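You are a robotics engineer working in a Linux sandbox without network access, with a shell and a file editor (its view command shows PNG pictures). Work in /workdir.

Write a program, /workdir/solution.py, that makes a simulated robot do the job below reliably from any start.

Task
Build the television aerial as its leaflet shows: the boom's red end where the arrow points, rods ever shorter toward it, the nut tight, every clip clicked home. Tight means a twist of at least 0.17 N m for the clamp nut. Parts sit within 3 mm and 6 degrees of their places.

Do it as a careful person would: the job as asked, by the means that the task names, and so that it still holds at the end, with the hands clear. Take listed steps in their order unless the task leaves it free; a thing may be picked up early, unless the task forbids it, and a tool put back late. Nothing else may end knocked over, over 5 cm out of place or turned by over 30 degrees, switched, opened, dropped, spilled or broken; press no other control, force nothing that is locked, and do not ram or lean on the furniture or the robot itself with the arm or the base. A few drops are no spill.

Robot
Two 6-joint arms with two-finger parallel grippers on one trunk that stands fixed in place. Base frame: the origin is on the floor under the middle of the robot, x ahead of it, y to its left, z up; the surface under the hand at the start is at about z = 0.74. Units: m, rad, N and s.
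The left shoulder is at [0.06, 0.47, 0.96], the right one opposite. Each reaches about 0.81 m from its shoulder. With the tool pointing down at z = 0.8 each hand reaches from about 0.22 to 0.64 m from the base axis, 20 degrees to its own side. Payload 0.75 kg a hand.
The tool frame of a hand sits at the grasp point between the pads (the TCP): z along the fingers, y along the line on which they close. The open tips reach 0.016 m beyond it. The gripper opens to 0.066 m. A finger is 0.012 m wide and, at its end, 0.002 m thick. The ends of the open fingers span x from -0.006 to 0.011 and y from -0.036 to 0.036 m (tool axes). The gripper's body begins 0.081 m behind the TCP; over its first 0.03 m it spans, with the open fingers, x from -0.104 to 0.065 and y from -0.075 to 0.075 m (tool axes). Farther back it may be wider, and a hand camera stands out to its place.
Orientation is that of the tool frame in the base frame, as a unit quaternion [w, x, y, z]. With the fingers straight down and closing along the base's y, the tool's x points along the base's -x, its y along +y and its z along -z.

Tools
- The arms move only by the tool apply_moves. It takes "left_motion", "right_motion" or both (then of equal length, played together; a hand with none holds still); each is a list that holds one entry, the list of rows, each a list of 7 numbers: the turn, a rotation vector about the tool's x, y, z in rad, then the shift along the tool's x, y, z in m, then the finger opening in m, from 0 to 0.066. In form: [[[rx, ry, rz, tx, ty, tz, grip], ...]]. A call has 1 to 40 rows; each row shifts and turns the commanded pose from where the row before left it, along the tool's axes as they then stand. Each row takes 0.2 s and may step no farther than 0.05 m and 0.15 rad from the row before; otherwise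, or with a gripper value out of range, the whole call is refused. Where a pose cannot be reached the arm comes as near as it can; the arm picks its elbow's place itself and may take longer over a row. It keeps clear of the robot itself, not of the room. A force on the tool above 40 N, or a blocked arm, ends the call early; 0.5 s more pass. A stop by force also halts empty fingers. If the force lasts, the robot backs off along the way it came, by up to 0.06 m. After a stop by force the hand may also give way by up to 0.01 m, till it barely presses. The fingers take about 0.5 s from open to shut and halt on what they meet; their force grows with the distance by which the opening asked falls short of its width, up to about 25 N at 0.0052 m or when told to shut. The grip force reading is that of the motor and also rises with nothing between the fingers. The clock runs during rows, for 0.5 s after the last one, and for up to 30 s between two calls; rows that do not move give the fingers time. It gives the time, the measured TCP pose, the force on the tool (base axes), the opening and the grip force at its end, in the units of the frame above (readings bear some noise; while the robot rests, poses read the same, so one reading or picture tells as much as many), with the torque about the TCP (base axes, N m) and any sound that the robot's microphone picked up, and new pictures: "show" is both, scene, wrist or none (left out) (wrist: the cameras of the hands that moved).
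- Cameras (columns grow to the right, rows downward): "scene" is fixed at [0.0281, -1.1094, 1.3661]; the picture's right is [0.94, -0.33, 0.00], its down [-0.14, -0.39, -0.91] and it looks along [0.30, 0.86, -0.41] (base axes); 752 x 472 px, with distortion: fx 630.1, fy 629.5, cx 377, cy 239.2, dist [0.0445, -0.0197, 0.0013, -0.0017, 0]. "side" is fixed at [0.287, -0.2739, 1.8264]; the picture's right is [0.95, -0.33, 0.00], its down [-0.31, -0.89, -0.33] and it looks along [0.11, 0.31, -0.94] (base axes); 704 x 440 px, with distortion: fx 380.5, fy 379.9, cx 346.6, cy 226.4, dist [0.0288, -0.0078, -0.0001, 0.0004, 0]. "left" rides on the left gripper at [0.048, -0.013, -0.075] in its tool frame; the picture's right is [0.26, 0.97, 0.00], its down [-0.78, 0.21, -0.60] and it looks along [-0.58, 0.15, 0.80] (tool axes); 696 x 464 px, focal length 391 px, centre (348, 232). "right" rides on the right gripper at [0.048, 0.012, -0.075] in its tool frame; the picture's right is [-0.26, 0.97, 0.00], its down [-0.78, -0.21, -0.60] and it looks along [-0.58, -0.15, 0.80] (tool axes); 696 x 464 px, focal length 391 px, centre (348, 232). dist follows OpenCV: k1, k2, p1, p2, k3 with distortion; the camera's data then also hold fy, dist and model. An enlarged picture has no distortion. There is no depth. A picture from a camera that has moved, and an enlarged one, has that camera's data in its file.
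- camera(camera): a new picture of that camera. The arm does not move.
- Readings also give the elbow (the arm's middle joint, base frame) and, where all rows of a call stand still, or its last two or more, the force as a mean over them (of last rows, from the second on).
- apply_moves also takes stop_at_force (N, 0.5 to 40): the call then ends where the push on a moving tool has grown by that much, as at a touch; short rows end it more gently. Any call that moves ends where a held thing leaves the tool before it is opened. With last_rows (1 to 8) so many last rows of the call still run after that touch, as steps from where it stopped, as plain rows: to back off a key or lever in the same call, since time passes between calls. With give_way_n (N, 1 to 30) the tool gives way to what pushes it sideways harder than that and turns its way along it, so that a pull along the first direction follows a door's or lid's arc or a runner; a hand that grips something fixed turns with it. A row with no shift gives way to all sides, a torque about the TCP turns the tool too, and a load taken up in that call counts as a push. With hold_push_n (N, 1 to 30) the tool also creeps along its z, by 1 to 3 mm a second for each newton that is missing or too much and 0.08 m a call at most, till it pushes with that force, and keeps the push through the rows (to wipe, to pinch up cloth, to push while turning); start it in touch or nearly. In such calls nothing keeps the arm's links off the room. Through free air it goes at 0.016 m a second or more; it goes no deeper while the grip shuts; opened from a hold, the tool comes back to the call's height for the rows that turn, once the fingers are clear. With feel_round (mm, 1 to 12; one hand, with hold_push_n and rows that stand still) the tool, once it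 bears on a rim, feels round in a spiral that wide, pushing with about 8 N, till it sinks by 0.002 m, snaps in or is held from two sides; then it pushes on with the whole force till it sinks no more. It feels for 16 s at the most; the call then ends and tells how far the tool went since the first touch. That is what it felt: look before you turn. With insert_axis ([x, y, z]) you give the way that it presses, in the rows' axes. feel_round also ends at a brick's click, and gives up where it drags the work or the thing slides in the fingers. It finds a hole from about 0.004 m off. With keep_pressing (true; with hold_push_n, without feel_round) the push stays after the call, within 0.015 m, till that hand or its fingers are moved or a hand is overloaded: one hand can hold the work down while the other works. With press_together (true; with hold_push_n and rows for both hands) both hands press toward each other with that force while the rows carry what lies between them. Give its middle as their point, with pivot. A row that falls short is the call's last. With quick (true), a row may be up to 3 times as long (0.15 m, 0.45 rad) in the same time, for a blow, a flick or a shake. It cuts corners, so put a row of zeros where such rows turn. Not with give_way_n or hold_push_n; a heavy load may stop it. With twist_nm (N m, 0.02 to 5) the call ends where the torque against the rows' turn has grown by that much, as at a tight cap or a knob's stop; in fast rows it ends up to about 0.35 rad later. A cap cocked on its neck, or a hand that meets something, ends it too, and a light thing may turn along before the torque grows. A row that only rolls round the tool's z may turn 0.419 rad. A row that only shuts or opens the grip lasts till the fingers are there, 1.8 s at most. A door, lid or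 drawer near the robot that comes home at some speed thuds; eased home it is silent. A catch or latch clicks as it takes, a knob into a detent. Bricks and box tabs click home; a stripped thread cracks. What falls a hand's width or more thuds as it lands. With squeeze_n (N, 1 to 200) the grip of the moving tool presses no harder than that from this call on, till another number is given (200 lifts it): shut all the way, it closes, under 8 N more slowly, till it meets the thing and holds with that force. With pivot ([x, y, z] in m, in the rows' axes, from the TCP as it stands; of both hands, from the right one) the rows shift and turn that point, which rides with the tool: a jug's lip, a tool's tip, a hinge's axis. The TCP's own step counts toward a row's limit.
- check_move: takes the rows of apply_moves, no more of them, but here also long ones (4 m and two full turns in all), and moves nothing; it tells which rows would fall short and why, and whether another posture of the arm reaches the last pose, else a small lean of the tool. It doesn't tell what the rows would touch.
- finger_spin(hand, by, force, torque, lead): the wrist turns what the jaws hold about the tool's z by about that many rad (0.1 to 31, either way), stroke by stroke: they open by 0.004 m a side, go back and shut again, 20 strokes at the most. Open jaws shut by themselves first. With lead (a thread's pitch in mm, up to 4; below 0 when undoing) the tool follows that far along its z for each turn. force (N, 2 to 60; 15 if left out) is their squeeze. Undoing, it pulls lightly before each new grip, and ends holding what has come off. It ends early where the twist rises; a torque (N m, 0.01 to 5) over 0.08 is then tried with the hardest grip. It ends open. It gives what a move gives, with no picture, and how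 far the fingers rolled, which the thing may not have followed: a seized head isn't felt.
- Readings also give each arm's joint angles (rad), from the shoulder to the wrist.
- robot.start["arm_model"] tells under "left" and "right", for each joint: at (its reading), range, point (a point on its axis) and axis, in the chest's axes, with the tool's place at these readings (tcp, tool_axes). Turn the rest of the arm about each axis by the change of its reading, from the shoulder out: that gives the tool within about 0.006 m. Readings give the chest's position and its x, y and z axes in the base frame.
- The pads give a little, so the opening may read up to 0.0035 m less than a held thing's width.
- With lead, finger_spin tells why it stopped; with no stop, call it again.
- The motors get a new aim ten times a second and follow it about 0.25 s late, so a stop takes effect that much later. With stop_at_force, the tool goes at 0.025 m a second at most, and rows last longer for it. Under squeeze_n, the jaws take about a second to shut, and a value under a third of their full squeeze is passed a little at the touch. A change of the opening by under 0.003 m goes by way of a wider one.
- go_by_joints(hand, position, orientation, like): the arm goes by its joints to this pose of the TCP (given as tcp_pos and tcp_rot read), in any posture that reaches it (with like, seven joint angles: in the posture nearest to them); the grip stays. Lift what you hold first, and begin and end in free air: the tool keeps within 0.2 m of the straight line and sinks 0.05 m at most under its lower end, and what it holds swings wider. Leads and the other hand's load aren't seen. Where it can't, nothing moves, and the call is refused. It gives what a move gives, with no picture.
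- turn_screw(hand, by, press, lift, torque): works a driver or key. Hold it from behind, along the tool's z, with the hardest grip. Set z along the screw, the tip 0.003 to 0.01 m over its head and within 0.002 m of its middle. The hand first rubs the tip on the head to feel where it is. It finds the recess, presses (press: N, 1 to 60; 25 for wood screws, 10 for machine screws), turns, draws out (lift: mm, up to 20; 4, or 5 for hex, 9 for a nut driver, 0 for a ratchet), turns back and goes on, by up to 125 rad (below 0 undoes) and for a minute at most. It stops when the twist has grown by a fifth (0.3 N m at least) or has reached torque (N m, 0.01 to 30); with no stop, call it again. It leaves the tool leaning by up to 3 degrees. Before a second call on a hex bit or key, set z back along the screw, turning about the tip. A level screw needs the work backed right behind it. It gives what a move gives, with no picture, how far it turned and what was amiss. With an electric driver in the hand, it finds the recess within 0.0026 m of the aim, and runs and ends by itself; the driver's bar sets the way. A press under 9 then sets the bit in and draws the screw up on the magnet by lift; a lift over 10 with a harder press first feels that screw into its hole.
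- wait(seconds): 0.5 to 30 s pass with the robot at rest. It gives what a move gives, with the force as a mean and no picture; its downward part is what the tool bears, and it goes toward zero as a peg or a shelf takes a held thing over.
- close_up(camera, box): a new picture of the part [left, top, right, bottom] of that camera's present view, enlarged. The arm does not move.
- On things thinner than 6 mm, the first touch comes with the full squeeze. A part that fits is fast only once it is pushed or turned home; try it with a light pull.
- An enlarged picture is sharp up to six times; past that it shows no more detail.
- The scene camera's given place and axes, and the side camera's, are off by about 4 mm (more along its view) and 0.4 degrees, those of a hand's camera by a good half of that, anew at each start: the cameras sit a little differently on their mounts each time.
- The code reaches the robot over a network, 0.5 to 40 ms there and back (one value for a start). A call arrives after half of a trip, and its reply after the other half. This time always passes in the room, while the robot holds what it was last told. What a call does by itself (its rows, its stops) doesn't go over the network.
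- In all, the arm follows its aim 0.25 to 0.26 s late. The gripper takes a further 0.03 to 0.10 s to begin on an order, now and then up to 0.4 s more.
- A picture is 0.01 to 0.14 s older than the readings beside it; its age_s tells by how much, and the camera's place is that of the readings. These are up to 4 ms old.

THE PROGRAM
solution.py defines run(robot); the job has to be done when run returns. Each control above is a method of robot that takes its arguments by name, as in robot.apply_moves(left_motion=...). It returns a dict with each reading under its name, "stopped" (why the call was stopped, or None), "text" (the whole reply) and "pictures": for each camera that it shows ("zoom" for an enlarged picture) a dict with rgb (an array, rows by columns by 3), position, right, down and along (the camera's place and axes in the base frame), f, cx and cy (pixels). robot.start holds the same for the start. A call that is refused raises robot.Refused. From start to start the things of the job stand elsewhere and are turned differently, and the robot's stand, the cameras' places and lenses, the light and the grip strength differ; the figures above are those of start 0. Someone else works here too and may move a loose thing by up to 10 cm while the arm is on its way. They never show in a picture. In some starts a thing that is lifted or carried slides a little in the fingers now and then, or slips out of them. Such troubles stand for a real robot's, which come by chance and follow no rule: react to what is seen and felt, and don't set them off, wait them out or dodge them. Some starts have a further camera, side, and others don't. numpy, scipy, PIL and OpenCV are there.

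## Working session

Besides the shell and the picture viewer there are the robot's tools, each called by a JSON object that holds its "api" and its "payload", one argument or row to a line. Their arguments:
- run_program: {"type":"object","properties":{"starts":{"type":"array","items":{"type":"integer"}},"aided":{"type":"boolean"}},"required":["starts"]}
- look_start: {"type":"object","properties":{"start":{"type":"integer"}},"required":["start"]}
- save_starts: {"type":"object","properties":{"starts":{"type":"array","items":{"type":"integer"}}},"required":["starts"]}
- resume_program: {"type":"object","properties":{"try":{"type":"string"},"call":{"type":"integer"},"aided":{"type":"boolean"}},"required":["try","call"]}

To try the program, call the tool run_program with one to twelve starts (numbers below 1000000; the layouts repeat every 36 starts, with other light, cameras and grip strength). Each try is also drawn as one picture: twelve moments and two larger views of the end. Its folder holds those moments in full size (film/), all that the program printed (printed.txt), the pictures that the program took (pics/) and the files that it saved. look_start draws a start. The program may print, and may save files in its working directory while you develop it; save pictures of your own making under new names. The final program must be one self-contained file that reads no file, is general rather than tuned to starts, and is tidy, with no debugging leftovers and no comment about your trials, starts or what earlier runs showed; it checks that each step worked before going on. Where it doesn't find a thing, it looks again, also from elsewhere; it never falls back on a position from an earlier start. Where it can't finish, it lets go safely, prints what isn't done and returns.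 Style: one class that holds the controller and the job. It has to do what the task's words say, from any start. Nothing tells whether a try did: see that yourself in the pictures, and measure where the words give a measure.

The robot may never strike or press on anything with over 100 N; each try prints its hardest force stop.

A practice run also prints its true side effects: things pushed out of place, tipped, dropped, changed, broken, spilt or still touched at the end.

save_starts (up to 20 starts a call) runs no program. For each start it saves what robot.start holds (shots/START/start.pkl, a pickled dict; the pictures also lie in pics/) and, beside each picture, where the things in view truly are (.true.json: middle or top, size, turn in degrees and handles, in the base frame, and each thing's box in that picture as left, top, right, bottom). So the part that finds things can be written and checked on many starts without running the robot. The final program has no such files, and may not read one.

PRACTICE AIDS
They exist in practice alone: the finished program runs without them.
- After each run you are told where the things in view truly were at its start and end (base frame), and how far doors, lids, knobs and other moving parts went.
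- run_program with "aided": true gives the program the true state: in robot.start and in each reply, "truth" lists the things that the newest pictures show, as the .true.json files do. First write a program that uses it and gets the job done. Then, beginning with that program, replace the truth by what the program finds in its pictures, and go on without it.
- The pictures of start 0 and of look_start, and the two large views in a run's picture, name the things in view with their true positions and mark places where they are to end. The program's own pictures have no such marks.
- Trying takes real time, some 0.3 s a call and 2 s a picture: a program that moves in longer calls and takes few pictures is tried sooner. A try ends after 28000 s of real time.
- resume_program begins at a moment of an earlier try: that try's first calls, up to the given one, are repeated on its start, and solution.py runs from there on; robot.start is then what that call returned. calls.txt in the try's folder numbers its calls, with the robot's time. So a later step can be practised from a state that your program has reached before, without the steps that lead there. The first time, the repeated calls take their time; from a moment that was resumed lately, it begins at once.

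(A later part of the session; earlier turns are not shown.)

```bash
cd /workdir && ls && wc -l src/*.py && diff -rq src tmp/src_0630
```

```text
__pycache__
an1.py
an2.py
an3.py
ba.py
ba2.py
body.py
build.py
c2.py
c3.py
c_fing.py
c_mount.py
c_parts.py
cad.py
camerr.py
dev.py
dfind.py
ed.py
endv.py
exp
kin.py
lib.py
mont.py
off.py
pics
rep.sh
runs
seq.py
shots
snaps.py
solution.py
src
start0
t1.py
t2.py
tall.sh
tfind.py
tfix.py
thold.py
tips.py
tknob.py
tlie.py
tmp
tplan.py
tq.py
tri.py
troll.py
truths.py
tspot.py
twayup.py
unused.py
why.py
   176 src/00_head.py
   156 src/05_shapes.py
    40 src/08_gripper.py
   244 src/10_parts.py
    26 src/30_class.py
   155 src/40_motion.py
   146 src/50_survey.py
   131 src/55_fit.py
   252 src/57_find.py
    88 src/58_search.py
   339 src/60_plan.py
   105 src/65_foot.py
   365 src/70_handle.py
   101 src/80_job.py
  2324 total
```

```bash
cd /workdir && cat src/70_handle.py
```

```text
    # -------------------------------------------------------------- handling

    def travel(self, arm, goal, opening=None, via=(), pace=0.042, **options):
        """Goes up over everything, across, and down to the goal."""
        for other in self.arms.values():
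            if other is not arm and not other.parked:
                self.park(other)
        self.cross(arm, goal, opening, via, pace, **options)

    def cross(self, arm, goal, opening=None, via=(), pace=0.042, **options):
        carried = self.family(arm.held) if arm.held else []
        points = np.vstack([np.zeros(3), *[apply(inverse(arm.tool) @ part.pose, part.shape.skin) for part in carried]])
        last = self.joints_for(arm, goal)
        tools = np.array([self.tool_pose(arm, joints) for joints in np.linspace(arm.joints, last, 9)])
        lowest = np.min([*lowest_of_hand(tools, OPEN), apply_each(tools, points)[..., 2].min(1)], 0)
        height = self.top(*carried) + (tools[:, 2, 3] - lowest).max() + 0.03
        goals = [shifted(pose, Z * max(height - pose[2, 3], 0)) for pose in (arm.tool, *via, goal)]
        self.move(arm, *goals, goal, opening=opening, pace=pace, **options)

    def carry(self, arm, goal):
        """Carries the held part to a pose. The boom is swung round over the middle of the bench."""
        tool, via = goal @ inverse(arm.hold), []
        if arm.held.name == "boom" and abs(wrap(heading(goal @ inverse(arm.held.pose)))) > 0.6:
            via = [shifted(pose, X * (0.42 - pose[0, 3])) for pose in (arm.tool, tool)]
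        self.travel(arm, tool, via=via, pace=0.03)

    def park(self, arm):
        self.cross(arm, frame([0.3, arm.side * 0.5, 1.02], DOWN))
        arm.parked = True

    def latest_view(self, arm):
        picture = self.reply["pictures"].get(arm.hand)
        return self.view_of(arm, picture) if picture else self.photograph(arm)

    def track(self, part, views, spread=0.003):
        """Measures a part anew, with all that is fitted to it, as it lies in the last of the views.

        If it is not found so, it may have been pushed or tipped since the earlier ones."""
        distance, lean = np.linalg.norm(views[-1].camera[:3, 3] - part.pose[:3, 3]), lean_of(part.pose)
        for some, spread, level in ((views, spread, np.linalg.norm(lean) < 0.06), (views[-1:], 0.004, False)):
            reach = int(np.clip(2 * spread * views[-1].f / distance, 6, 24))
            weight = self.lying_weight(part, part.pose, [spread, spread, 0.002], 0.004 if level else 0.03, 0.06)
            found = self.fit(self.whole_shape(part), nudged(part.pose, np.r_[0, 0, 0, lean * level]), some, weight,
                             self.bodies(*self.family(part)), (reach, (reach + 3) // 2, 4, 3))
            self.note('track', part, found, difference(found.seen[-1], part.pose))  #DEV
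            if found.met[-1] > 0.8 * part.landmark.score * (found.shown[-1] + 8):
                return self.put(part, found.seen[-1])
        part.lost = True
        raise RuntimeError(f"the {part.name} is not where it was")

    def measure_hold(self, arm, view):
        """Measures how the held part sits in the fingers: as it was gripped, unless it has plainly slid."""
        part, pad = arm.held, view.tool @ frame(arm.grip.pad)
        if arm.width < arm.grip.width - 0.005:
            raise RuntimeError(f"the {part.name} has slipped out of the fingers")

        def fit_from(pose, spread):
            weight = weight_at(weight_of([spread, 0.0004, spread], [0.01, 35 * spread, 0.01]), pad, pose)
            return self.fit(part.shape, pose, [view], weight, self.bodies(part), (12, 7, 4, 3), VIEW_SLACK / 10)

        found, slid = fit_from(view.tool @ arm.anchor, 0.0006), [fit_from(part.pose, 0.0016)]
        if max(found.score, slid[0].score) < max(part.landmark.score, 0.8 * arm.clarity):
            self.note('poor hold', part, found, np.zeros(1))  #DEV
            slid += [fit_from(pad @ frame((x, 0, z), turn(Y * angle)) @ inverse(pad) @ part.pose, 0.0016)
                     for x in (-0.004, 0, 0.004) for z in (0, 0.004) for angle in (-0.25, 0, 0.25)]
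        best = max(slid, key=lambda found: found.score)
        if best.score > 1.12 * found.score:
            self.say('   slid', part.name, found.score, best.score)  #DEV
            found, arm.anchor = best, inverse(view.tool) @ best.pose
        self.note('hold', part, found, difference(inverse(view.tool) @ found.pose, arm.hold))  #DEV
        if found.score < 0.7 * part.landmark.score:
            raise RuntimeError(f"the {part.name} is not in the fingers as it should be")
        arm.hold, arm.clarity = inverse(view.tool) @ found.pose, found.score
        self.put(part, found.pose)

    def grasp(self, part, plan):
        """Looks at a part from close by and grips it."""
        arm, grip = plan.arm, plan.grip
        self.travel(arm, part.pose @ grip.tool @ frame(-Z * HOVER), OPEN, show="wrist")
        views = [self.latest_view(arm)]
        self.track(part, views, 0.005)
        self.move(arm, part.pose @ grip.tool @ frame(-Z * 0.025), opening=plan.opening, pace=0.02, show="wrist")
        views.append(self.latest_view(arm))
        self.track(part, views, 0.002)
        if part.fitting is None and self.is_overturned(part, part.pose, views):
            self.put(part, overturned(part, part.pose))
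            raise RuntimeError(f"the {part.name} lies the other way round")
        part.spoiled.append(grip)
        self.settle(arm, part.pose @ grip.tool)
        self.set_opening(arm, 0, 2)
        self.say('gripped', part.name, arm.width * 1e3, grip.width * 1e3, self.reply[arm.hand + '_finger_force'])  #DEV
        if not -0.004 < arm.width - grip.width < 0.0015:
            part.lost = True
            self.release(arm, max(plan.opening, arm.width + 0.008))
            self.step_back(arm)
            raise RuntimeError(f"the fingers did not close on the {part.name}")
        off = difference(inverse(arm.tool) @ part.pose @ grip.tool @ frame(grip.pad), frame(grip.pad))
        self.say('   off', off * 1e3)  #DEV
        arm.hold = nudged(frame(grip.pad), off * [1, 0, 1, 0, 1, 0]) @ inverse(grip.tool @ frame(grip.pad))
        arm.held, arm.grip, arm.anchor, arm.clarity = part, grip, arm.hold, 0.0
        if part.pose[2, 3] < self.table + 0.045 and part.fitting is None:
            part.source = part.pose

    def way_out(self, arm, pose):
        """Poses that lift the held part from a pose. What lies under the aerial is first drawn out from there."""
        part, back = arm.held, inverse(arm.hold)
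        others, low = self.bodies(*self.family(part)), shifted(pose, 0.025 * Z)
        roof = widened(self.relief([(member.shape, member.pose) for member in self.family(self.parts["foot"])]), 0.012)
        bodies = [(part.shape, pose), *self.fingers(pose @ back, arm.width)]
        points = np.vstack([apply(place, shape.skin) for shape, place in bodies])

        def is_roofed(shift):
            return np.any(roof[cells_of(points + shift)] > np.maximum(points[:, 2] - self.table, 0.05))

        def is_free(pose):
            gaps = [gap_between((part.shape, pose), other) for other in others]
            return (min(*gaps, self.hand_gap(pose @ back, arm.width, others)) > 0.002
                    and np.isfinite(self.strain(pose, pick(arm.grip, None))[0]))

        if pose[2, 3] < self.table + 0.045 and is_roofed(0):
            ways = [turn(Z * angle) @ X for angle in ANY_TURN]
            for shift in (way * length for length in np.arange(0.01, 0.2, 0.01) for way in ways):
                if not is_roofed(shift) and all(is_free(shifted(low, shift * share)) for share in (1, 0.75, 0.5, 0.25)):
                    self.say('   way out', shift * 1e3)  #DEV
                    return [low, shifted(low, shift), shifted(pose, shift + 0.04 * Z)]
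        return [shifted(pose, 0.04 * Z)]

    def take(self, part, plan):
        arm = plan.arm
        self.grasp(part, plan)
        self.move(arm, *[pose @ inverse(arm.hold) for pose in self.way_out(arm, part.pose)], pace=0.015, show="wrist")
        self.measure_hold(arm, self.latest_view(arm))

    def release(self, arm, opening=None, push=0):
        """Opens the fingers and draws them back. A clip is let go under a light push, lest it be pulled out."""
        opening = opening or self.best_opening(arm.tool, arm.width + 0.001, self.bodies(*self.family(arm.held)))[1]
        if push:
            self.bear(arm, arm.tool, push, rows=1)
        else:
            self.relax(arm)
        arm.held, tool = None, arm.tool
        self.set_opening(arm, opening)
        self.move(arm, tool @ frame(-Z * 0.03), pace=0.015)

    def step_back(self, arm):
        """Draws the open hand back until it has a good view of where it has been."""
        self.move(arm, arm.tool @ frame(-Z * 0.04), opening=OPEN, show="wrist")
        return self.latest_view(arm)

    def set_down(self, arm, goal, rest):
        """Carries the held part to a pose on the bench, lets go, and looks whether it has come to rest as meant."""
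        part = arm.held
        self.carry(arm, shifted(goal, 0.02 * Z))
        self.move(arm, shifted(goal, 0.008 * Z) @ inverse(arm.hold), pace=0.008, show="wrist")
        self.measure_hold(arm, self.latest_view(arm))
        self.move(arm, shifted(goal, -0.0025 * Z) @ inverse(arm.hold), pace=0.004, touching=True)
        self.put(part, shifted(rest, (part.pose - goal)[:3, 3] * [1, 1, 0]))
        resting = part.pose
        self.release(arm)
        self.put(part, resting)
        self.track(part, [self.step_back(arm)], 0.005)

    def slide(self, foot, plan):
        """Draws the foot over the bench, bearing some of its weight."""
        arm = plan.arm
        self.grasp(foot, plan)
        path = [pose @ inverse(arm.hold) for pose in glide(foot.pose, plan.goal[None])[0]]
        self.move(arm, *[shifted(tool, 0.008 * Z) for tool in path], pace=0.008)
        self.say('slid', difference(path[-1], arm.tool) * 1e3)  #DEV
        self.move(arm, nudged(path[-1], difference(path[-1], arm.tool) * [1, 1, 0, 0, 0, 1]), pace=0.004)
        self.say('slid', difference(path[-1], arm.tool) * 1e3)  #DEV
        self.leave_foot(arm)

    def leave_foot(self, arm):
        foot = arm.held
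        self.release(arm)
        self.put(foot, frame([*foot.pose[:2, 3], foot.source[2, 3]], turn(Z * heading(foot.pose))))
        self.track(foot, [self.step_back(arm)], 0.005)

    # --------------------------------------------------------------- seating

    def sight(self, arm, fitting, views):
        """Looks how far the held part is from its seat, in the seat's axes."""
        part, view = arm.held, self.latest_view(arm)
        self.measure_hold(arm, view)
        self.track(self.parts["foot"], [*views[-1:], view], 0.002 if views else 0.004)
        views.append(view)
        miss = difference(inverse(self.parts[part.base].pose @ fitting) @ part.pose, np.eye(4))
        self.say('sight', part.name, miss * 1e3)  #DEV
        return miss

    def over_seat(self, arm, fitting, height):
        """The tool pose that has the held part at a height over its seat."""
        return self.parts[arm.held.base].pose @ fitting @ frame(Z * height) @ inverse(arm.hold)

    def steer(self, arm, fitting, views):
        """Lets the held part down to hang over its seat, by sight. It only sinks, as the joints have play."""
        for height in arm.held.entry + np.array([0.01, 0.0075, 0.005]):
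            self.move(arm, self.over_seat(arm, fitting, height), pace=0.008)
            miss = self.sight(arm, fitting, views)
            if np.hypot(*miss[:2]) < 0.0016 and np.linalg.norm(miss[3:]) < 0.03:
                return
        if np.hypot(*miss[:2]) > 0.005 or np.linalg.norm(miss[3:]) > 0.1:
            raise RuntimeError(f"the {arm.held.name} cannot be brought over its seat")

    def bear(self, arm, goal, force, rows=3):
        """Aims at a pose, and beyond it by what each joint gives under a downward push on the held part.

        Even a joint that is to stay is aimed afresh, which ends any push to the side."""
        joints = self.joints_for(arm, goal)
        moves = jacobian(joints)
        push = -Z * force
        give = (push @ moves[:3] + np.cross(goal[:3, :3] @ arm.hold[:3, 3], push) @ moves[3:]) / STIFFNESS
        change = joints + give - arm.joints
        change = np.where(np.abs(change) < 0.0005, 0.0005 * np.sign(arm.slack), change)
        self.follow({arm.hand: [arm.joints + change * (row + 1) / rows for row in range(rows)]}, touching=True)

    def pushes(self, part):
        """Ever harder pushes on a part, short of tipping the foot."""
        lever = np.linalg.norm((part.pose - self.parts["foot"].pose)[:2, 3])
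        return np.arange(2, min(part.push, TIPPING / max(lever, MM)) + 0.5, 2)

    def insert(self, arm, fitting, views, strays):
        """Lowers the held part into its seat and presses it home; says whether it got there.

        The aim allows for how far earlier landings strayed."""
        part = arm.held
        height = max(part.entry - (0.009 if part.push else 0.0045), 0.0005)
        self.steer(arm, fitting, views)
        bias = sum(strays, np.zeros(3)) / (len(strays) + 0.7)
        self.move(arm, self.over_seat(arm, fitting @ frame(-bias), height), pace=0.002, touching=True)
        if self.sound == "snap":
            return True
        goal, miss = self.over_seat(arm, fitting, 0), self.sight(arm, fitting, views)
        strays.append(np.clip(miss[:3] + bias, -0.002, 0.002) * [1, 1, 0])
        has_entered = miss[2] < part.entry - 0.0025
        if np.hypot(*miss[:2]) > (0.003 if has_entered else 0.0013 if part.push else 0):
            return False
        if not part.push:
            self.move(arm, self.over_seat(arm, fitting, 0.005), pace=0.002, touching=True)
            return self.sight(arm, fitting, views)[2] < part.entry - 0.005
        if height > 0.001 and has_entered:
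            self.move(arm, goal, pace=0.003, touching=True)
        for force in self.pushes(part):
            if self.sound != "snap":
                self.bear(arm, goal, force)
            if self.sound == "snap":
                return True
            miss = self.sight(arm, fitting, [])
            if miss[2] > part.entry - 0.0025 or (not part.clicks and miss[2] < 0.0015):
                break
        return not part.clicks and np.abs(miss[:3]).max() < 0.003

    def sits_home(self, part, views):
        """Whether the views show a part in its seat."""
        self.track(self.parts["foot"], views)
        found = self.fit(part.shape, part.pose, views, weight_of(0.002, 0.03), self.bodies(part))
        miss = difference(inverse(part.pose) @ found.pose, np.eye(4))
        self.note('check', part, found, miss)  #DEV
        return (found.score > 0.75 * part.landmark.score and np.abs(miss[:3]).max() < 0.003
                and np.hypot(*miss[3:5]) < 0.09)

    def seat(self, part, plan):
        """Takes a part to its seat, and lets go of it only when it is in. A clip that has not snapped is noted."""
        arm, base, views, strays = plan.arm, self.parts[part.base], [], []
        fitting = inverse(base.pose) @ plan.goal
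        self.take(part, plan)
        self.carry(arm, shifted(plan.goal, Z * (part.entry + 0.025)))
        self.sight(arm, fitting, views)
        self.sound = None
        while not self.insert(arm, fitting, views, strays):
            if len(strays) > 1 and np.linalg.norm((base.pose @ fitting - part.pose)[:3, 3]) < 0.003:
                self.loose_place = arm.tool[:3, 3]
                self.say('rests', part.name)  #DEV
                break
            # A clip that pops as it is lifted for another try had gone in unheard.
            pops = self.pops
            self.move(arm, self.over_seat(arm, fitting, part.entry + 0.02), pace=0.008)
            self.clicks += part.clicks and self.pops > pops
            if len(strays) == TRIES:
                raise RuntimeError(f"the {part.name} does not go home")
        part.fitting = fitting
        self.release(arm, push=2 * part.clicks)
        self.put(base, base.pose)
        if not self.sits_home(part, [self.step_back(arm)]) and not (part.clicks and self.sound == "snap"):
            part.lost = True
            raise RuntimeError(f"the {part.name} does not sit in its place")

    def clips(self):
        return [part for part in self.parts.values() if part.clicks and part.fitting is not None]

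    def press_clips(self):
        """Presses the clips home, from where one was left loose, until that one has snapped.

        If none does, the likeliest is to be taken out and fitted afresh. Once that has snapped, all are in."""
        clips = sorted(self.clips(), key=lambda part: np.linalg.norm(part.pose[:3, 3] + 0.02 * Z - self.loose_place))
        if clips[0] is self.refitted and self.sound == "snap":
            self.clicks, self.refitted = len(clips), None
        for part in [clips[0], *clips]:
            plan = self.plan_in_place(part) if self.clicks < len(clips) else None
            if plan:
                self.say('press', part.name, self.clicks, len(self.clips()))  #DEV
                self.grasp(part, plan)
                goal = plan.arm.tool
                for force in self.pushes(part):
                    if self.clicks < len(clips):
                        self.bear(plan.arm, goal, force)
                self.release(plan.arm, push=2)
                self.track(self.parts["foot"], [self.step_back(plan.arm)])
        if self.clicks < len(clips):
            clips[0].fitting, self.refitted = None, clips[0]

    # ------------------------------------------------------- turning the nut

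    def roll(self, arm, angle, **options):
        """Turns the hand about its own axis; gives the torque about that."""
        path = np.linspace(arm.joints, arm.joints + np.eye(6)[5] * angle, int(angle / 0.145) + 2)
        self.follow({arm.hand: path[1:]}, touching=True, **options)
        return -np.dot(self.reply[arm.hand + "_wrist_torque"], arm.tool[:3, 2])

    def wrench(self, arm):
        """Turns the hand on in small steps until the torque is ample; gives the greatest mean of five readings."""
        torques, most = [0.0] * 4, 0.0
        while most < AMPLE and len(torques) < 50:
            torques.append(self.roll(arm, 0.05))
            most = max(most, np.mean(torques[-5:]))
        self.say('torques', np.array(torques[4:]) * 100, most)  #DEV
        return most

    def over_nut(self, arm, roll):
        """The upright tool pose that grips the nut, with the wrist rolled to this angle."""
        joints = self.joints_for(arm, self.parts["nut"].pose @ frame(Z * (0.0075 + FINGER_END), DOWN))
        return self.tool_pose(arm, np.r_[joints[:5], roll])

    def tighten(self):
        """Screws the nut down, stroke by stroke, and then tightens it in small steps."""
        nut, foot, snug = self.parts["nut"], self.parts["foot"], False
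        arm = min(self.arms.values(), key=lambda arm: np.linalg.norm(arm.shoulder - nut.pose[:3, 3]))
        self.travel(arm, self.over_nut(arm, -STROKE / 2) @ frame(-Z * 0.03), 0.034, show="wrist")
        for _ in range(18):
            self.track(foot, [self.latest_view(arm)])
            self.settle(arm, self.over_nut(arm, -STROKE / 2))
            self.set_opening(arm, 0, 2)
            if not 0.016 < arm.width < 0.024:
                raise RuntimeError("the fingers did not close on the nut")
            begun = arm.joints[5]
            self.bear(arm, arm.tool, 4 if snug else 2)
            if snug:
                self.tight, snug = self.wrench(arm) > TIGHT + WRIST_FRICTION, False
            else:
                torque = self.roll(arm, STROKE, twist_nm=0.12)
                snug = bool(self.reply["stopped"]) or torque > 0.15
                self.say('stroke', arm.joints[5] - begun, torque, snug, arm.width * 1e3)  #DEV
            height = max(nut.fitting[2, 3] - PITCH * (arm.joints[5] - begun) / (2 * np.pi), nut.seat[2, 3] - THREAD)
            nut.fitting = frame(Z * height)
            self.relax(arm)
            self.set_opening(arm, 0.034)
            if self.tight:
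                self.move(arm, arm.tool @ frame(-Z * 0.03), pace=0.015)
                nut.fitting = shifted(nut.seat, -THREAD * Z)
                nut.lost = not self.sits_home(nut, [self.step_back(arm)])
                return
            self.move(arm, self.over_nut(arm, -STROKE / 2) @ frame(-Z * 0.004), show="wrist")
        raise RuntimeError("the nut does not get tight")
```

```bash
cd /workdir && cat src/80_job.py
```

```text
    # --------------------------------------------------------------- the job

    def let_go(self):
        """Puts back whatever is still held, and opens the hands."""
        for arm in self.arms.values():
            part = arm.held
            if part and arm.width < arm.grip.width - 0.005:
                arm.held, part.lost = None, True
            elif part and part.base is None:
                self.leave_foot(arm)
            elif part and part.fitting is not None:
                self.release(arm, push=2)
            elif part:
                self.move(arm, shifted(arm.tool, 0.03 * Z), pace=0.008)
                first, *path = [*self.way_out(arm, part.source)[::-1], shifted(part.source, 0.012 * Z)]
                self.carry(arm, first)
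                self.move(arm, *[pose @ inverse(arm.hold) for pose in path], pace=0.015)
                self.move(arm, shifted(part.source, -0.001 * Z) @ inverse(arm.hold), pace=0.004, touching=True)
                self.release(arm)
                self.put(part, part.source)
                self.track(part, [self.step_back(arm)], 0.005)
            if arm.opening < 0.001:
                self.release(arm, arm.width + 0.02)

    def shift(self, part, plan):
        """Moves a part to another place on the bench."""
        self.say('shift', part.name, plan.arm.hand, plan.cost, plan.goal[:3, 3] * 1e3, heading(plan.goal) * 57.3)  #DEV
        if part.base is None:
            self.slide(part, plan)
        else:
            self.take(part, plan)
            self.set_down(plan.arm, plan.goal, plan.rest)
        part.spoiled.clear()
        part.shifts += 1

    def install(self, part):
        """Takes a part to its seat, or one step toward it."""
        if part.pose is None:
            self.search(part)
        mover, plan = self.route(part)
        if plan.rest is None:
            self.say('seat', part.name, plan.arm.hand, plan.cost, (plan.goal @ plan.grip.tool)[:3, 2] * 100)  #DEV
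            self.seat(part, plan)
        else:
            self.shift(mover, plan)

    def undone(self):
        """What is left to do, in the order of the leaflet: for each item, its words and the means to it."""
        items = [("putting the foot in place", self.set_foot)] * (not self.sited)
        items += [("pressing home a loose clip", self.press_clips)] * (self.clicks < len(self.clips()))
        for part in self.parts.values():
            if part.base and (part.fitting is None or part.lost):
                items.append((f"fitting the {part.name}", partial(self.install, part)))
            if part.name == "nut" and not self.tight:
                items.append(("tightening the nut", self.tighten))
        return items

    def set_foot(self):
        """One step toward having the foot at a clear site."""
        step = self.foot_step()
        self.sited = step is None
        if step:
            self.shift(*step)

    def advance(self):
        """Puts right what the last step left amiss, and takes the next one."""
        self.let_go()
        while any(part.lost for part in self.parts.values()):
            self.search(next(part for part in self.parts.values() if part.lost))
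        self.clicks = min(self.clicks, len(self.clips()))
        for _, step in self.undone()[:1]:
            step()

    def attempt(self, step, tries):
        """Tries a step until it goes through without trouble; says whether it did."""
        for _ in range(tries):
            try:
                step()
                self.save()  #DEV
                return True
            except (RuntimeError, self.robot.Refused) as trouble:
                print("Trouble:", trouble)
                self.say('TROUBLE', trouble)  #DEV
                self.save()  #DEV
        return False

    def withdraw(self):
        self.let_go()
        for arm in self.arms.values():
            self.park(arm)

    def build(self):
        """Does the whole job, and says what could not be done."""
        if self.attempt(self.look_over, 2):
            while self.undone() and self.reply["time_s"] < TIME_ALLOWED:
                if not self.attempt(self.advance, TRIES):
                    break
        self.attempt(self.withdraw, 3)
        undone = [words for words, _ in self.undone()]
        print("Not done: " + ", ".join(undone) if undone else "The aerial is built.")
```

```bash
cd /workdir && cat src/00_head.py src/30_class.py src/40_motion.py
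```

```text
"""Builds the television aerial as its leaflet shows.

The arms calibrate themselves on a survey with the hand cameras. Each part is
then found by fitting a model of it to the pictures, gripped, measured again in
the fingers, steered to its seat by sight, pressed home and checked.
"""
import re
from contextlib import contextmanager
from functools import partial
from types import SimpleNamespace as Record

import cv2
import numpy as np
from scipy.sparse import csr_matrix
from scipy.spatial.transform import Rotation

MM = 0.001
X, Y, Z = np.eye(3)


# ---------------------------------------------------------------- geometry

def turn(vector):
    """Rotation matrix of a rotation vector."""
    return cv2.Rodrigues(np.asarray(vector, float))[0]


def turn_vector(matrix):
    return Rotation.from_matrix(matrix[:3, :3]).as_rotvec()


def frame(position=(0, 0, 0), axes=np.eye(3)):
    pose = np.eye(4)
    pose[:3, :3], pose[:3, 3] = axes, position
    return pose


def inverse(pose):
    return frame(-pose[:3, :3].T @ pose[:3, 3], pose[:3, :3].T)


def apply(pose, points):
    return np.asarray(points) @ pose[:3, :3].T + pose[:3, 3]


def apply_each(poses, points):
    return points @ np.swapaxes(poses[..., :3, :3], -1, -2) + poses[..., None, :3, 3]


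def shifted(pose, shift):
    return frame(pose[:3, 3] + shift, pose[:3, :3])


def nudged(pose, step):
    """The pose shifted by step[:3] and turned about its origin by step[3:]."""
    return frame(pose[:3, 3] + step[:3], turn(step[3:]) @ pose[:3, :3])


def difference(goal, pose):
    """The step that nudges the pose to the goal."""
    return np.r_[goal[:3, 3] - pose[:3, 3], turn_vector(goal[:3, :3] @ pose[:3, :3].T)]


def unit(vectors):
    return vectors / np.maximum(np.linalg.norm(vectors, axis=-1, keepdims=True), 1e-12)


def weight_of(shift, angle):
    """The weight of a pose that is known to within these spreads, each one number or three."""
    return np.diag(np.r_[np.broadcast_to(shift, 3), np.broadcast_to(angle, 3)] ** -2.0)


def weight_at(weight, pivot, pose):
    """A weight that is given in the pivot's frame, restated for steps that nudge the pose."""
    back = pivot[:3, :3].T
    lever = np.cross(np.eye(3), pivot[:3, 3] - pose[:3, 3]).T
    change = np.block([[back, back @ lever], [np.zeros((3, 3)), back]])
    return change.T @ weight @ change


def heading(pose):
    return np.arctan2(pose[..., 1, 0] - pose[..., 0, 1], pose[..., 0, 0] + pose[..., 1, 1])


def tilt(pose):
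    return np.arccos(np.clip(pose[..., 2, 2], -1, 1))


def upright(axis):
    """The turn that brings an axis upright."""
    across = np.cross(axis, Z) if axis[2] > -0.999 else Y
    return unit(across) * np.arccos(np.clip(axis[2], -1, 1))


def lean_of(pose):
    """The turn that would bring the pose's steepest axis upright."""
    steepest = np.argmax(np.abs(pose[2, :3]))
    return upright(pose[:3, steepest] * np.sign(pose[2, steepest]))


def wrap(angle):
    return (angle + np.pi) % (2 * np.pi) - np.pi


# --------------------------------------------------------------- the robot

HANDS = ("left", "right")
OPEN = 0.066
DOWN = np.diag([-1.0, 1.0, -1.0])
UPPER_ARM = np.array([0.05955, 0.0, 0.3])
FOREARM, WRIST = 0.3, 0.19974
# The top front edge of the trunk that bears the arms.
TRUNK_EDGE = np.array([0.19, 0.0, 0.83])
# Near full stretch the friction of the joints reads as a great force, so the arm is kept short of it.
REACH = np.linalg.norm(UPPER_ARM) + FOREARM - 0.007
JOINT_SIGNS = {"left": np.array([-1, 1, 1, -1, 1, -1]), "right": np.ones(6)}
JOINT_LOW = np.array([-3.0, -1.75, 0.3, -1.5, 0.2, -2.98])
JOINT_HIGH = np.array([3.0, 1.21, 3.0, 1.5, 2.15, 2.98])
STIFFNESS = np.array([160.0, 265.0, 227.0, 55.0, 70.0, 10.4])
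# Spread of the calibration: joint zeros, camera shift, camera turn, joint flex.
CALIBRATION_SPREAD = np.array([0.016, 0.012, 0.012, 0.05, 0.03, 0.05]
                              + [0.0002] * 3 + [0.003] * 3 + [0.001, 0.002, 0.015, 0.015])
# How far a thing may seem shifted and turned in one view, as the arm is never quite where it reads.
VIEW_SLACK = np.array([0.0006] * 3 + [0.003] * 3)


def chain(joints):
    """The tool's pose from the shoulder, and a point and axis of every joint."""
    waist = turn(Z * joints[0])
    upper = waist @ turn(Y * joints[1])
    fore = upper @ turn(Y * joints[2])
    rolled = fore @ turn(Z * joints[3])
    tool = rolled @ turn(Y * joints[4]) @ turn(Z * joints[5])
    elbow = upper @ UPPER_ARM
    wrist = elbow + fore[:, 2] * FOREARM
    points = np.array([np.zeros(3), np.zeros(3), elbow, wrist, wrist, wrist])
    axes = np.array([Z, waist[:, 1], waist[:, 1], fore[:, 2], rolled[:, 1], tool[:, 2]])
    return frame(wrist + tool[:, 2] * WRIST, tool), points, axes


def jacobian(joints):
    tool, points, axes = chain(joints)
    return np.vstack([np.cross(axes, tool[:3, 3] - points).T, axes.T])


def gravity_load(joints):
    """Rough torque of the arm's own weight on each joint."""
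    tool, points, axes = chain(joints)
    masses = ((0.65 * points[2], 0.8, 2), ((points[2] + points[3]) / 2, 0.75, 3),
              (points[3] + 0.09 * tool[:3, 2], 0.85, 6))
    load = np.zeros(6)
    for centre, mass, count in masses:
        lever = centre - points[:count]
        load[:count] += 9.81 * mass * (lever[:, 0] * axes[:count, 1] - lever[:, 1] * axes[:count, 0])
    return load


def solve_joints(position, axes):
    """Elbow-up joint angles for tool poses from the shoulder, or as near as the arm gets."""
    wrist = position - axes[..., 2] * WRIST
    upper, offset = np.linalg.norm(UPPER_ARM), np.arctan2(UPPER_ARM[0], UPPER_ARM[2])
    distance = np.clip(np.linalg.norm(wrist, axis=-1), 0.05, REACH + 0.002)
    bend = np.arccos((distance ** 2 - upper ** 2 - FOREARM ** 2) / (2 * upper * FOREARM))
    waist = np.arctan2(wrist[..., 1], wrist[..., 0])
    shoulder = (np.arctan2(np.hypot(wrist[..., 0], wrist[..., 1]), wrist[..., 2]) - offset
                - np.arctan2(FOREARM * np.sin(bend), upper + FOREARM * np.cos(bend)))
    fore = Rotation.from_euler("ZY", np.stack([waist, shoulder + bend + offset], -1)).as_matrix()
    rest = np.swapaxes(fore, -1, -2) @ axes
    return np.stack([waist, shoulder, bend + offset, np.arctan2(rest[..., 1, 2], rest[..., 0, 2]),
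                     tilt(rest), np.arctan2(rest[..., 2, 1], -rest[..., 2, 0])], -1)


def dead_band(joints):
    """How far each motor's aim is from its joint while that turns backward, and forward."""
    load = abs(gravity_load(joints)[1])
    return np.array([[-2, -12 - 4.2 * load, -11, -2, -4, -2.5], [2, -0.8 * load, 0, 2, 2, 2]]) * 0.001


class AerialBuilder:
    """The controller of both arms, and the job."""

    def __init__(self, robot):
        self.robot = robot
        self.sited, self.tight, self.refitted = False, False, None
        # The last sound of a clip, where the last one came loose, how many are in, and how many have popped out.
        self.sound, self.loose_place, self.clicks, self.pops = None, np.zeros(3), 0, 0
        self.arms, self.reply = {}, robot.start
        start = robot.start
        for hand in HANDS:
            w, *xyz = start[hand + "_tcp_rot"]
            tool = frame(start[hand + "_tcp_pos"], Rotation.from_quat([*xyz, w]).as_matrix())
            picture = start["pictures"].get(hand) or robot.camera(camera=hand)["pictures"][hand]
            axes = np.array([picture["right"], picture["down"], picture["along"]]).T
            camera = frame(picture["position"], Rotation.from_matrix(axes).as_matrix())
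            shoulder = np.add(start["chest position"], start["arm_model"][hand]["point"][1])
            self.arms[hand] = Record(
                hand=hand, side=np.sign(shoulder[1]), shoulder=shoulder,
                mount=inverse(tool) @ camera, calibration=np.zeros(len(CALIBRATION_SPREAD)),
                slack=np.zeros(6), opening=OPEN, held=None, parked=False, cast=np.ones(3))
        self.parts, self.fixtures = make_parts(), make_fixtures()
        self.table, self.station = TABLE, 0.0
        self.read(start)

    # ------------------------------------------------------------ kinematics

    def read(self, reply):
        """Takes in the readings of a reply."""
        self.reply = reply
        for hand, arm in self.arms.items():
            joints = np.delete(reply[hand + "_joint angles"], 2) * JOINT_SIGNS[hand]
            miss = reply[hand + "_tcp_pos"] - arm.shoulder - chain(joints)[0][:3, 3]
            moves = jacobian(joints)[:3]
            arm.joints = joints + moves.T @ np.linalg.solve(moves @ moves.T + 0.2 * np.eye(3), miss)
            arm.width = reply[hand + "_width"]
            arm.tool = self.tool_pose(arm, arm.joints)
            if arm.held:
                self.put(arm.held, arm.tool @ arm.hold)
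        self.listen(reply)

    def listen(self, reply):
        """Keeps count of the clips that are in, by their sounds."""
        for self.sound in re.findall(r"\b(?:snap|pop)", " ".join(re.findall("heard.*", reply["text"]))):
            arm = min(self.arms.values(), key=lambda arm: arm.tool[2, 3])
            if self.sound == "snap":
                self.clicks = min(self.clicks + 1, len(self.clips()) + bool(arm.held and arm.held.fitting is None))
            else:
                self.clicks, self.pops, self.loose_place = self.clicks - 1, self.pops + 1, arm.tool[:3, 3]

    @staticmethod
    def joint_error(joints, calibration):
        return calibration[:6] + np.r_[0, calibration[12:], 0] * gravity_load(joints)

    def tool_pose(self, arm, joints, calibration=None):
        """Where the tool truly is at these joint readings."""
        calibration = arm.calibration if calibration is None else calibration
        return shifted(chain(joints + self.joint_error(joints, calibration))[0], arm.shoulder)

    @staticmethod
    def camera_mount(arm, calibration=None):
        return nudged(np.eye(4), (arm.calibration if calibration is None else calibration)[6:12]) @ arm.mount

    @staticmethod
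    def within_reach(arm, tool):
        """The pose, drawn level toward the shoulder as far as the arm needs."""
        wrist = tool[:3, 3] - tool[:3, 2] * WRIST - arm.shoulder
        excess = max(np.hypot(*wrist[:2]) - np.sqrt(REACH ** 2 - wrist[2] ** 2), 0)
        return shifted(tool, -excess * unit(wrist * [1, 1, 0]))

    def joints_for(self, arm, tool):
        """The joint readings at which the tool truly has this pose, or comes nearest to it."""
        joints = solve_joints(self.within_reach(arm, tool)[:3, 3] - arm.shoulder, tool[:3, :3])
        joints -= self.joint_error(joints - arm.calibration[:6], arm.calibration)
        return np.clip(wrap(joints), JOINT_LOW, JOINT_HIGH)

    # ---------------------------------------------------------------- motion

    def trace(self, arm, goals, pace=0.042):
        """Joint angles, one set a row, along straight lines through the goal poses."""
        path = [arm.joints]
        for goal in goals:
            first, last = path[-1], self.joints_for(arm, goal)
            origin, end = self.tool_pose(arm, first), self.tool_pose(arm, last)
            shift = end[:3, 3] - origin[:3, 3]
            between = [chain(first + share * (last - first))[0] for share in np.linspace(0, 1, 5)]
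            angle = sum(np.linalg.norm(difference(a, b)[3:]) for a, b in zip(between, between[1:]))
            count = int(np.ceil(max(np.linalg.norm(shift) / pace, angle / min(0.135, 5 * pace), 1)))
            shares = list(np.arange(1, count + 1) / count)
            if goal is goals[-1] and max(np.linalg.norm(shift), angle / 5) / count > 0.012:
                shares.insert(-1, 1 - 0.2 / count)
            for share in shares:
                blend = first + share * (last - first)
                joints = self.joints_for(arm, frame(origin[:3, 3] + share * shift, self.tool_pose(arm, blend)[:3, :3]))
                joints[5] = np.clip(blend[5] + wrap(joints[5] - blend[5]), JOINT_LOW[5], JOINT_HIGH[5])
                path.append(joints)
        return path[1:]

    @staticmethod
    def rows_for(arm, path, rest):
        """Rows that lead each motor's aim by its dead band; the last goal, its lead, and each joint's last stroke.

        To rest, the aims end in the middle of the dead band, where the joints do not creep."""
        joints, slack = arm.joints, arm.slack
        pose, strokes, aims, rows = chain(joints + slack)[0], np.zeros(6), [], []
        for goal in path:
            change = np.where(np.abs(goal - joints) > 0.0004, goal - joints, 0)
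            strokes = np.where(change * strokes < 0, 0, strokes) + change
            slack = np.where(change == 0, slack, np.where(change < 0, *dead_band(goal)))
            if not aims and np.abs(slack - arm.slack).max() > 0.008:
                aims.append(joints + slack)
            joints = joints + change
            aims.append(joints + slack)
        if rest:
            slack = dead_band(joints).mean(0)
            aims += [aims[-1], aims[-1], joints + slack]
        for aim in aims:
            step, pose = inverse(pose) @ chain(aim)[0], chain(aim)[0]
            rotation, shift = turn_vector(step), step[:3, 3]
            count = int(max(np.linalg.norm(shift) / 0.0495, np.linalg.norm(rotation) / 0.149)) + 1
            for index in range(count):
                local = turn(rotation * index / count).T @ shift / count
                rows.append([*map(float, rotation / count), *map(float, local), float(arm.opening)])
        return rows, joints, slack, strokes

    def follow(self, paths, touching=False, rest=False, show="none", **options):
        """Plays a joint path for each hand given."""
        plans = {hand: self.rows_for(self.arms[hand], path, rest) for hand, path in paths.items()}
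        length = max(len(plan[0]) for plan in plans.values())
        for first in range(0, length, 40):
            motions = {}
            for hand, (rows, *_) in plans.items():
                still = [[0.0] * 6 + [float(self.arms[hand].opening)]] * (length - len(rows))
                motions[hand + "_motion"] = [(rows + still)[first:first + 40]]
            self.read(self.robot.apply_moves(**motions, show=show if first + 40 >= length else "none", **options))
            if self.reply["stopped"]:
                break
        for hand, (_, goal, lead, strokes) in plans.items():
            arm = self.arms[hand]
            band, short = dead_band(arm.joints), goal - arm.joints
            arm.slack, arm.parked = lead + short, False
            if self.reply["stopped"]:
                arm.slack = band.mean(0)
            elif not (touching or rest and self.is_borne(arm)):
                has_moved = (strokes != 0) & (np.abs(strokes) - short * np.sign(strokes) > 0.001)
                arm.slack = np.where(has_moved, lead + np.clip(0.7 * short, -0.005, 0.005),
                                     np.clip(arm.slack, band[0] - 0.005, band[1] + 0.005))
        if self.reply["stopped"] and "twist_nm" not in options:
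            raise RuntimeError(f"the arm was stopped: {self.reply['stopped']}")

    def move(self, arm, *goals, opening=None, pace=0.042, **options):
        if opening is not None:
            arm.opening = min(opening, OPEN)
        self.follow({arm.hand: self.trace(arm, goals, pace)}, **options)

    def set_opening(self, arm, opening, rows=1, **options):
        arm.opening = min(opening, OPEN)
        self.follow({arm.hand: [arm.joints] * rows}, touching=True, **options)

    def relax(self, arm):
        """Stops pressing on whatever the tool touches."""
        self.follow({arm.hand: [arm.joints]}, touching=True, rest=True)

    def is_borne(self, arm):
        """Whether something bears the hand up, with the arm at rest."""
        return self.reply[arm.hand + "_ft_force"][2] > 4.5

    def settle(self, arm, goal):
        """Goes gently to a pose close by, again where the arm's scatter leaves it off, but no lower than a touch."""
        miss = np.zeros(3)
        for tolerance in np.linspace(0.0012, 0.0027, 6):
            self.move(arm, shifted(goal, np.clip(0.4 * miss, -MM, MM)), pace=0.008, rest=True)
            self.say('   settle', difference(goal, arm.tool) * 1e3, self.reply[arm.hand + '_ft_force'][2])  #DEV
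            if self.is_borne(arm):
                self.relax(arm)
                goal, tolerance = shifted(goal, Z * (arm.tool - goal)[2, 3]), 0.0027
            miss = (goal - arm.tool)[:3, 3]
            if np.abs(miss).max() < tolerance:
                return
```

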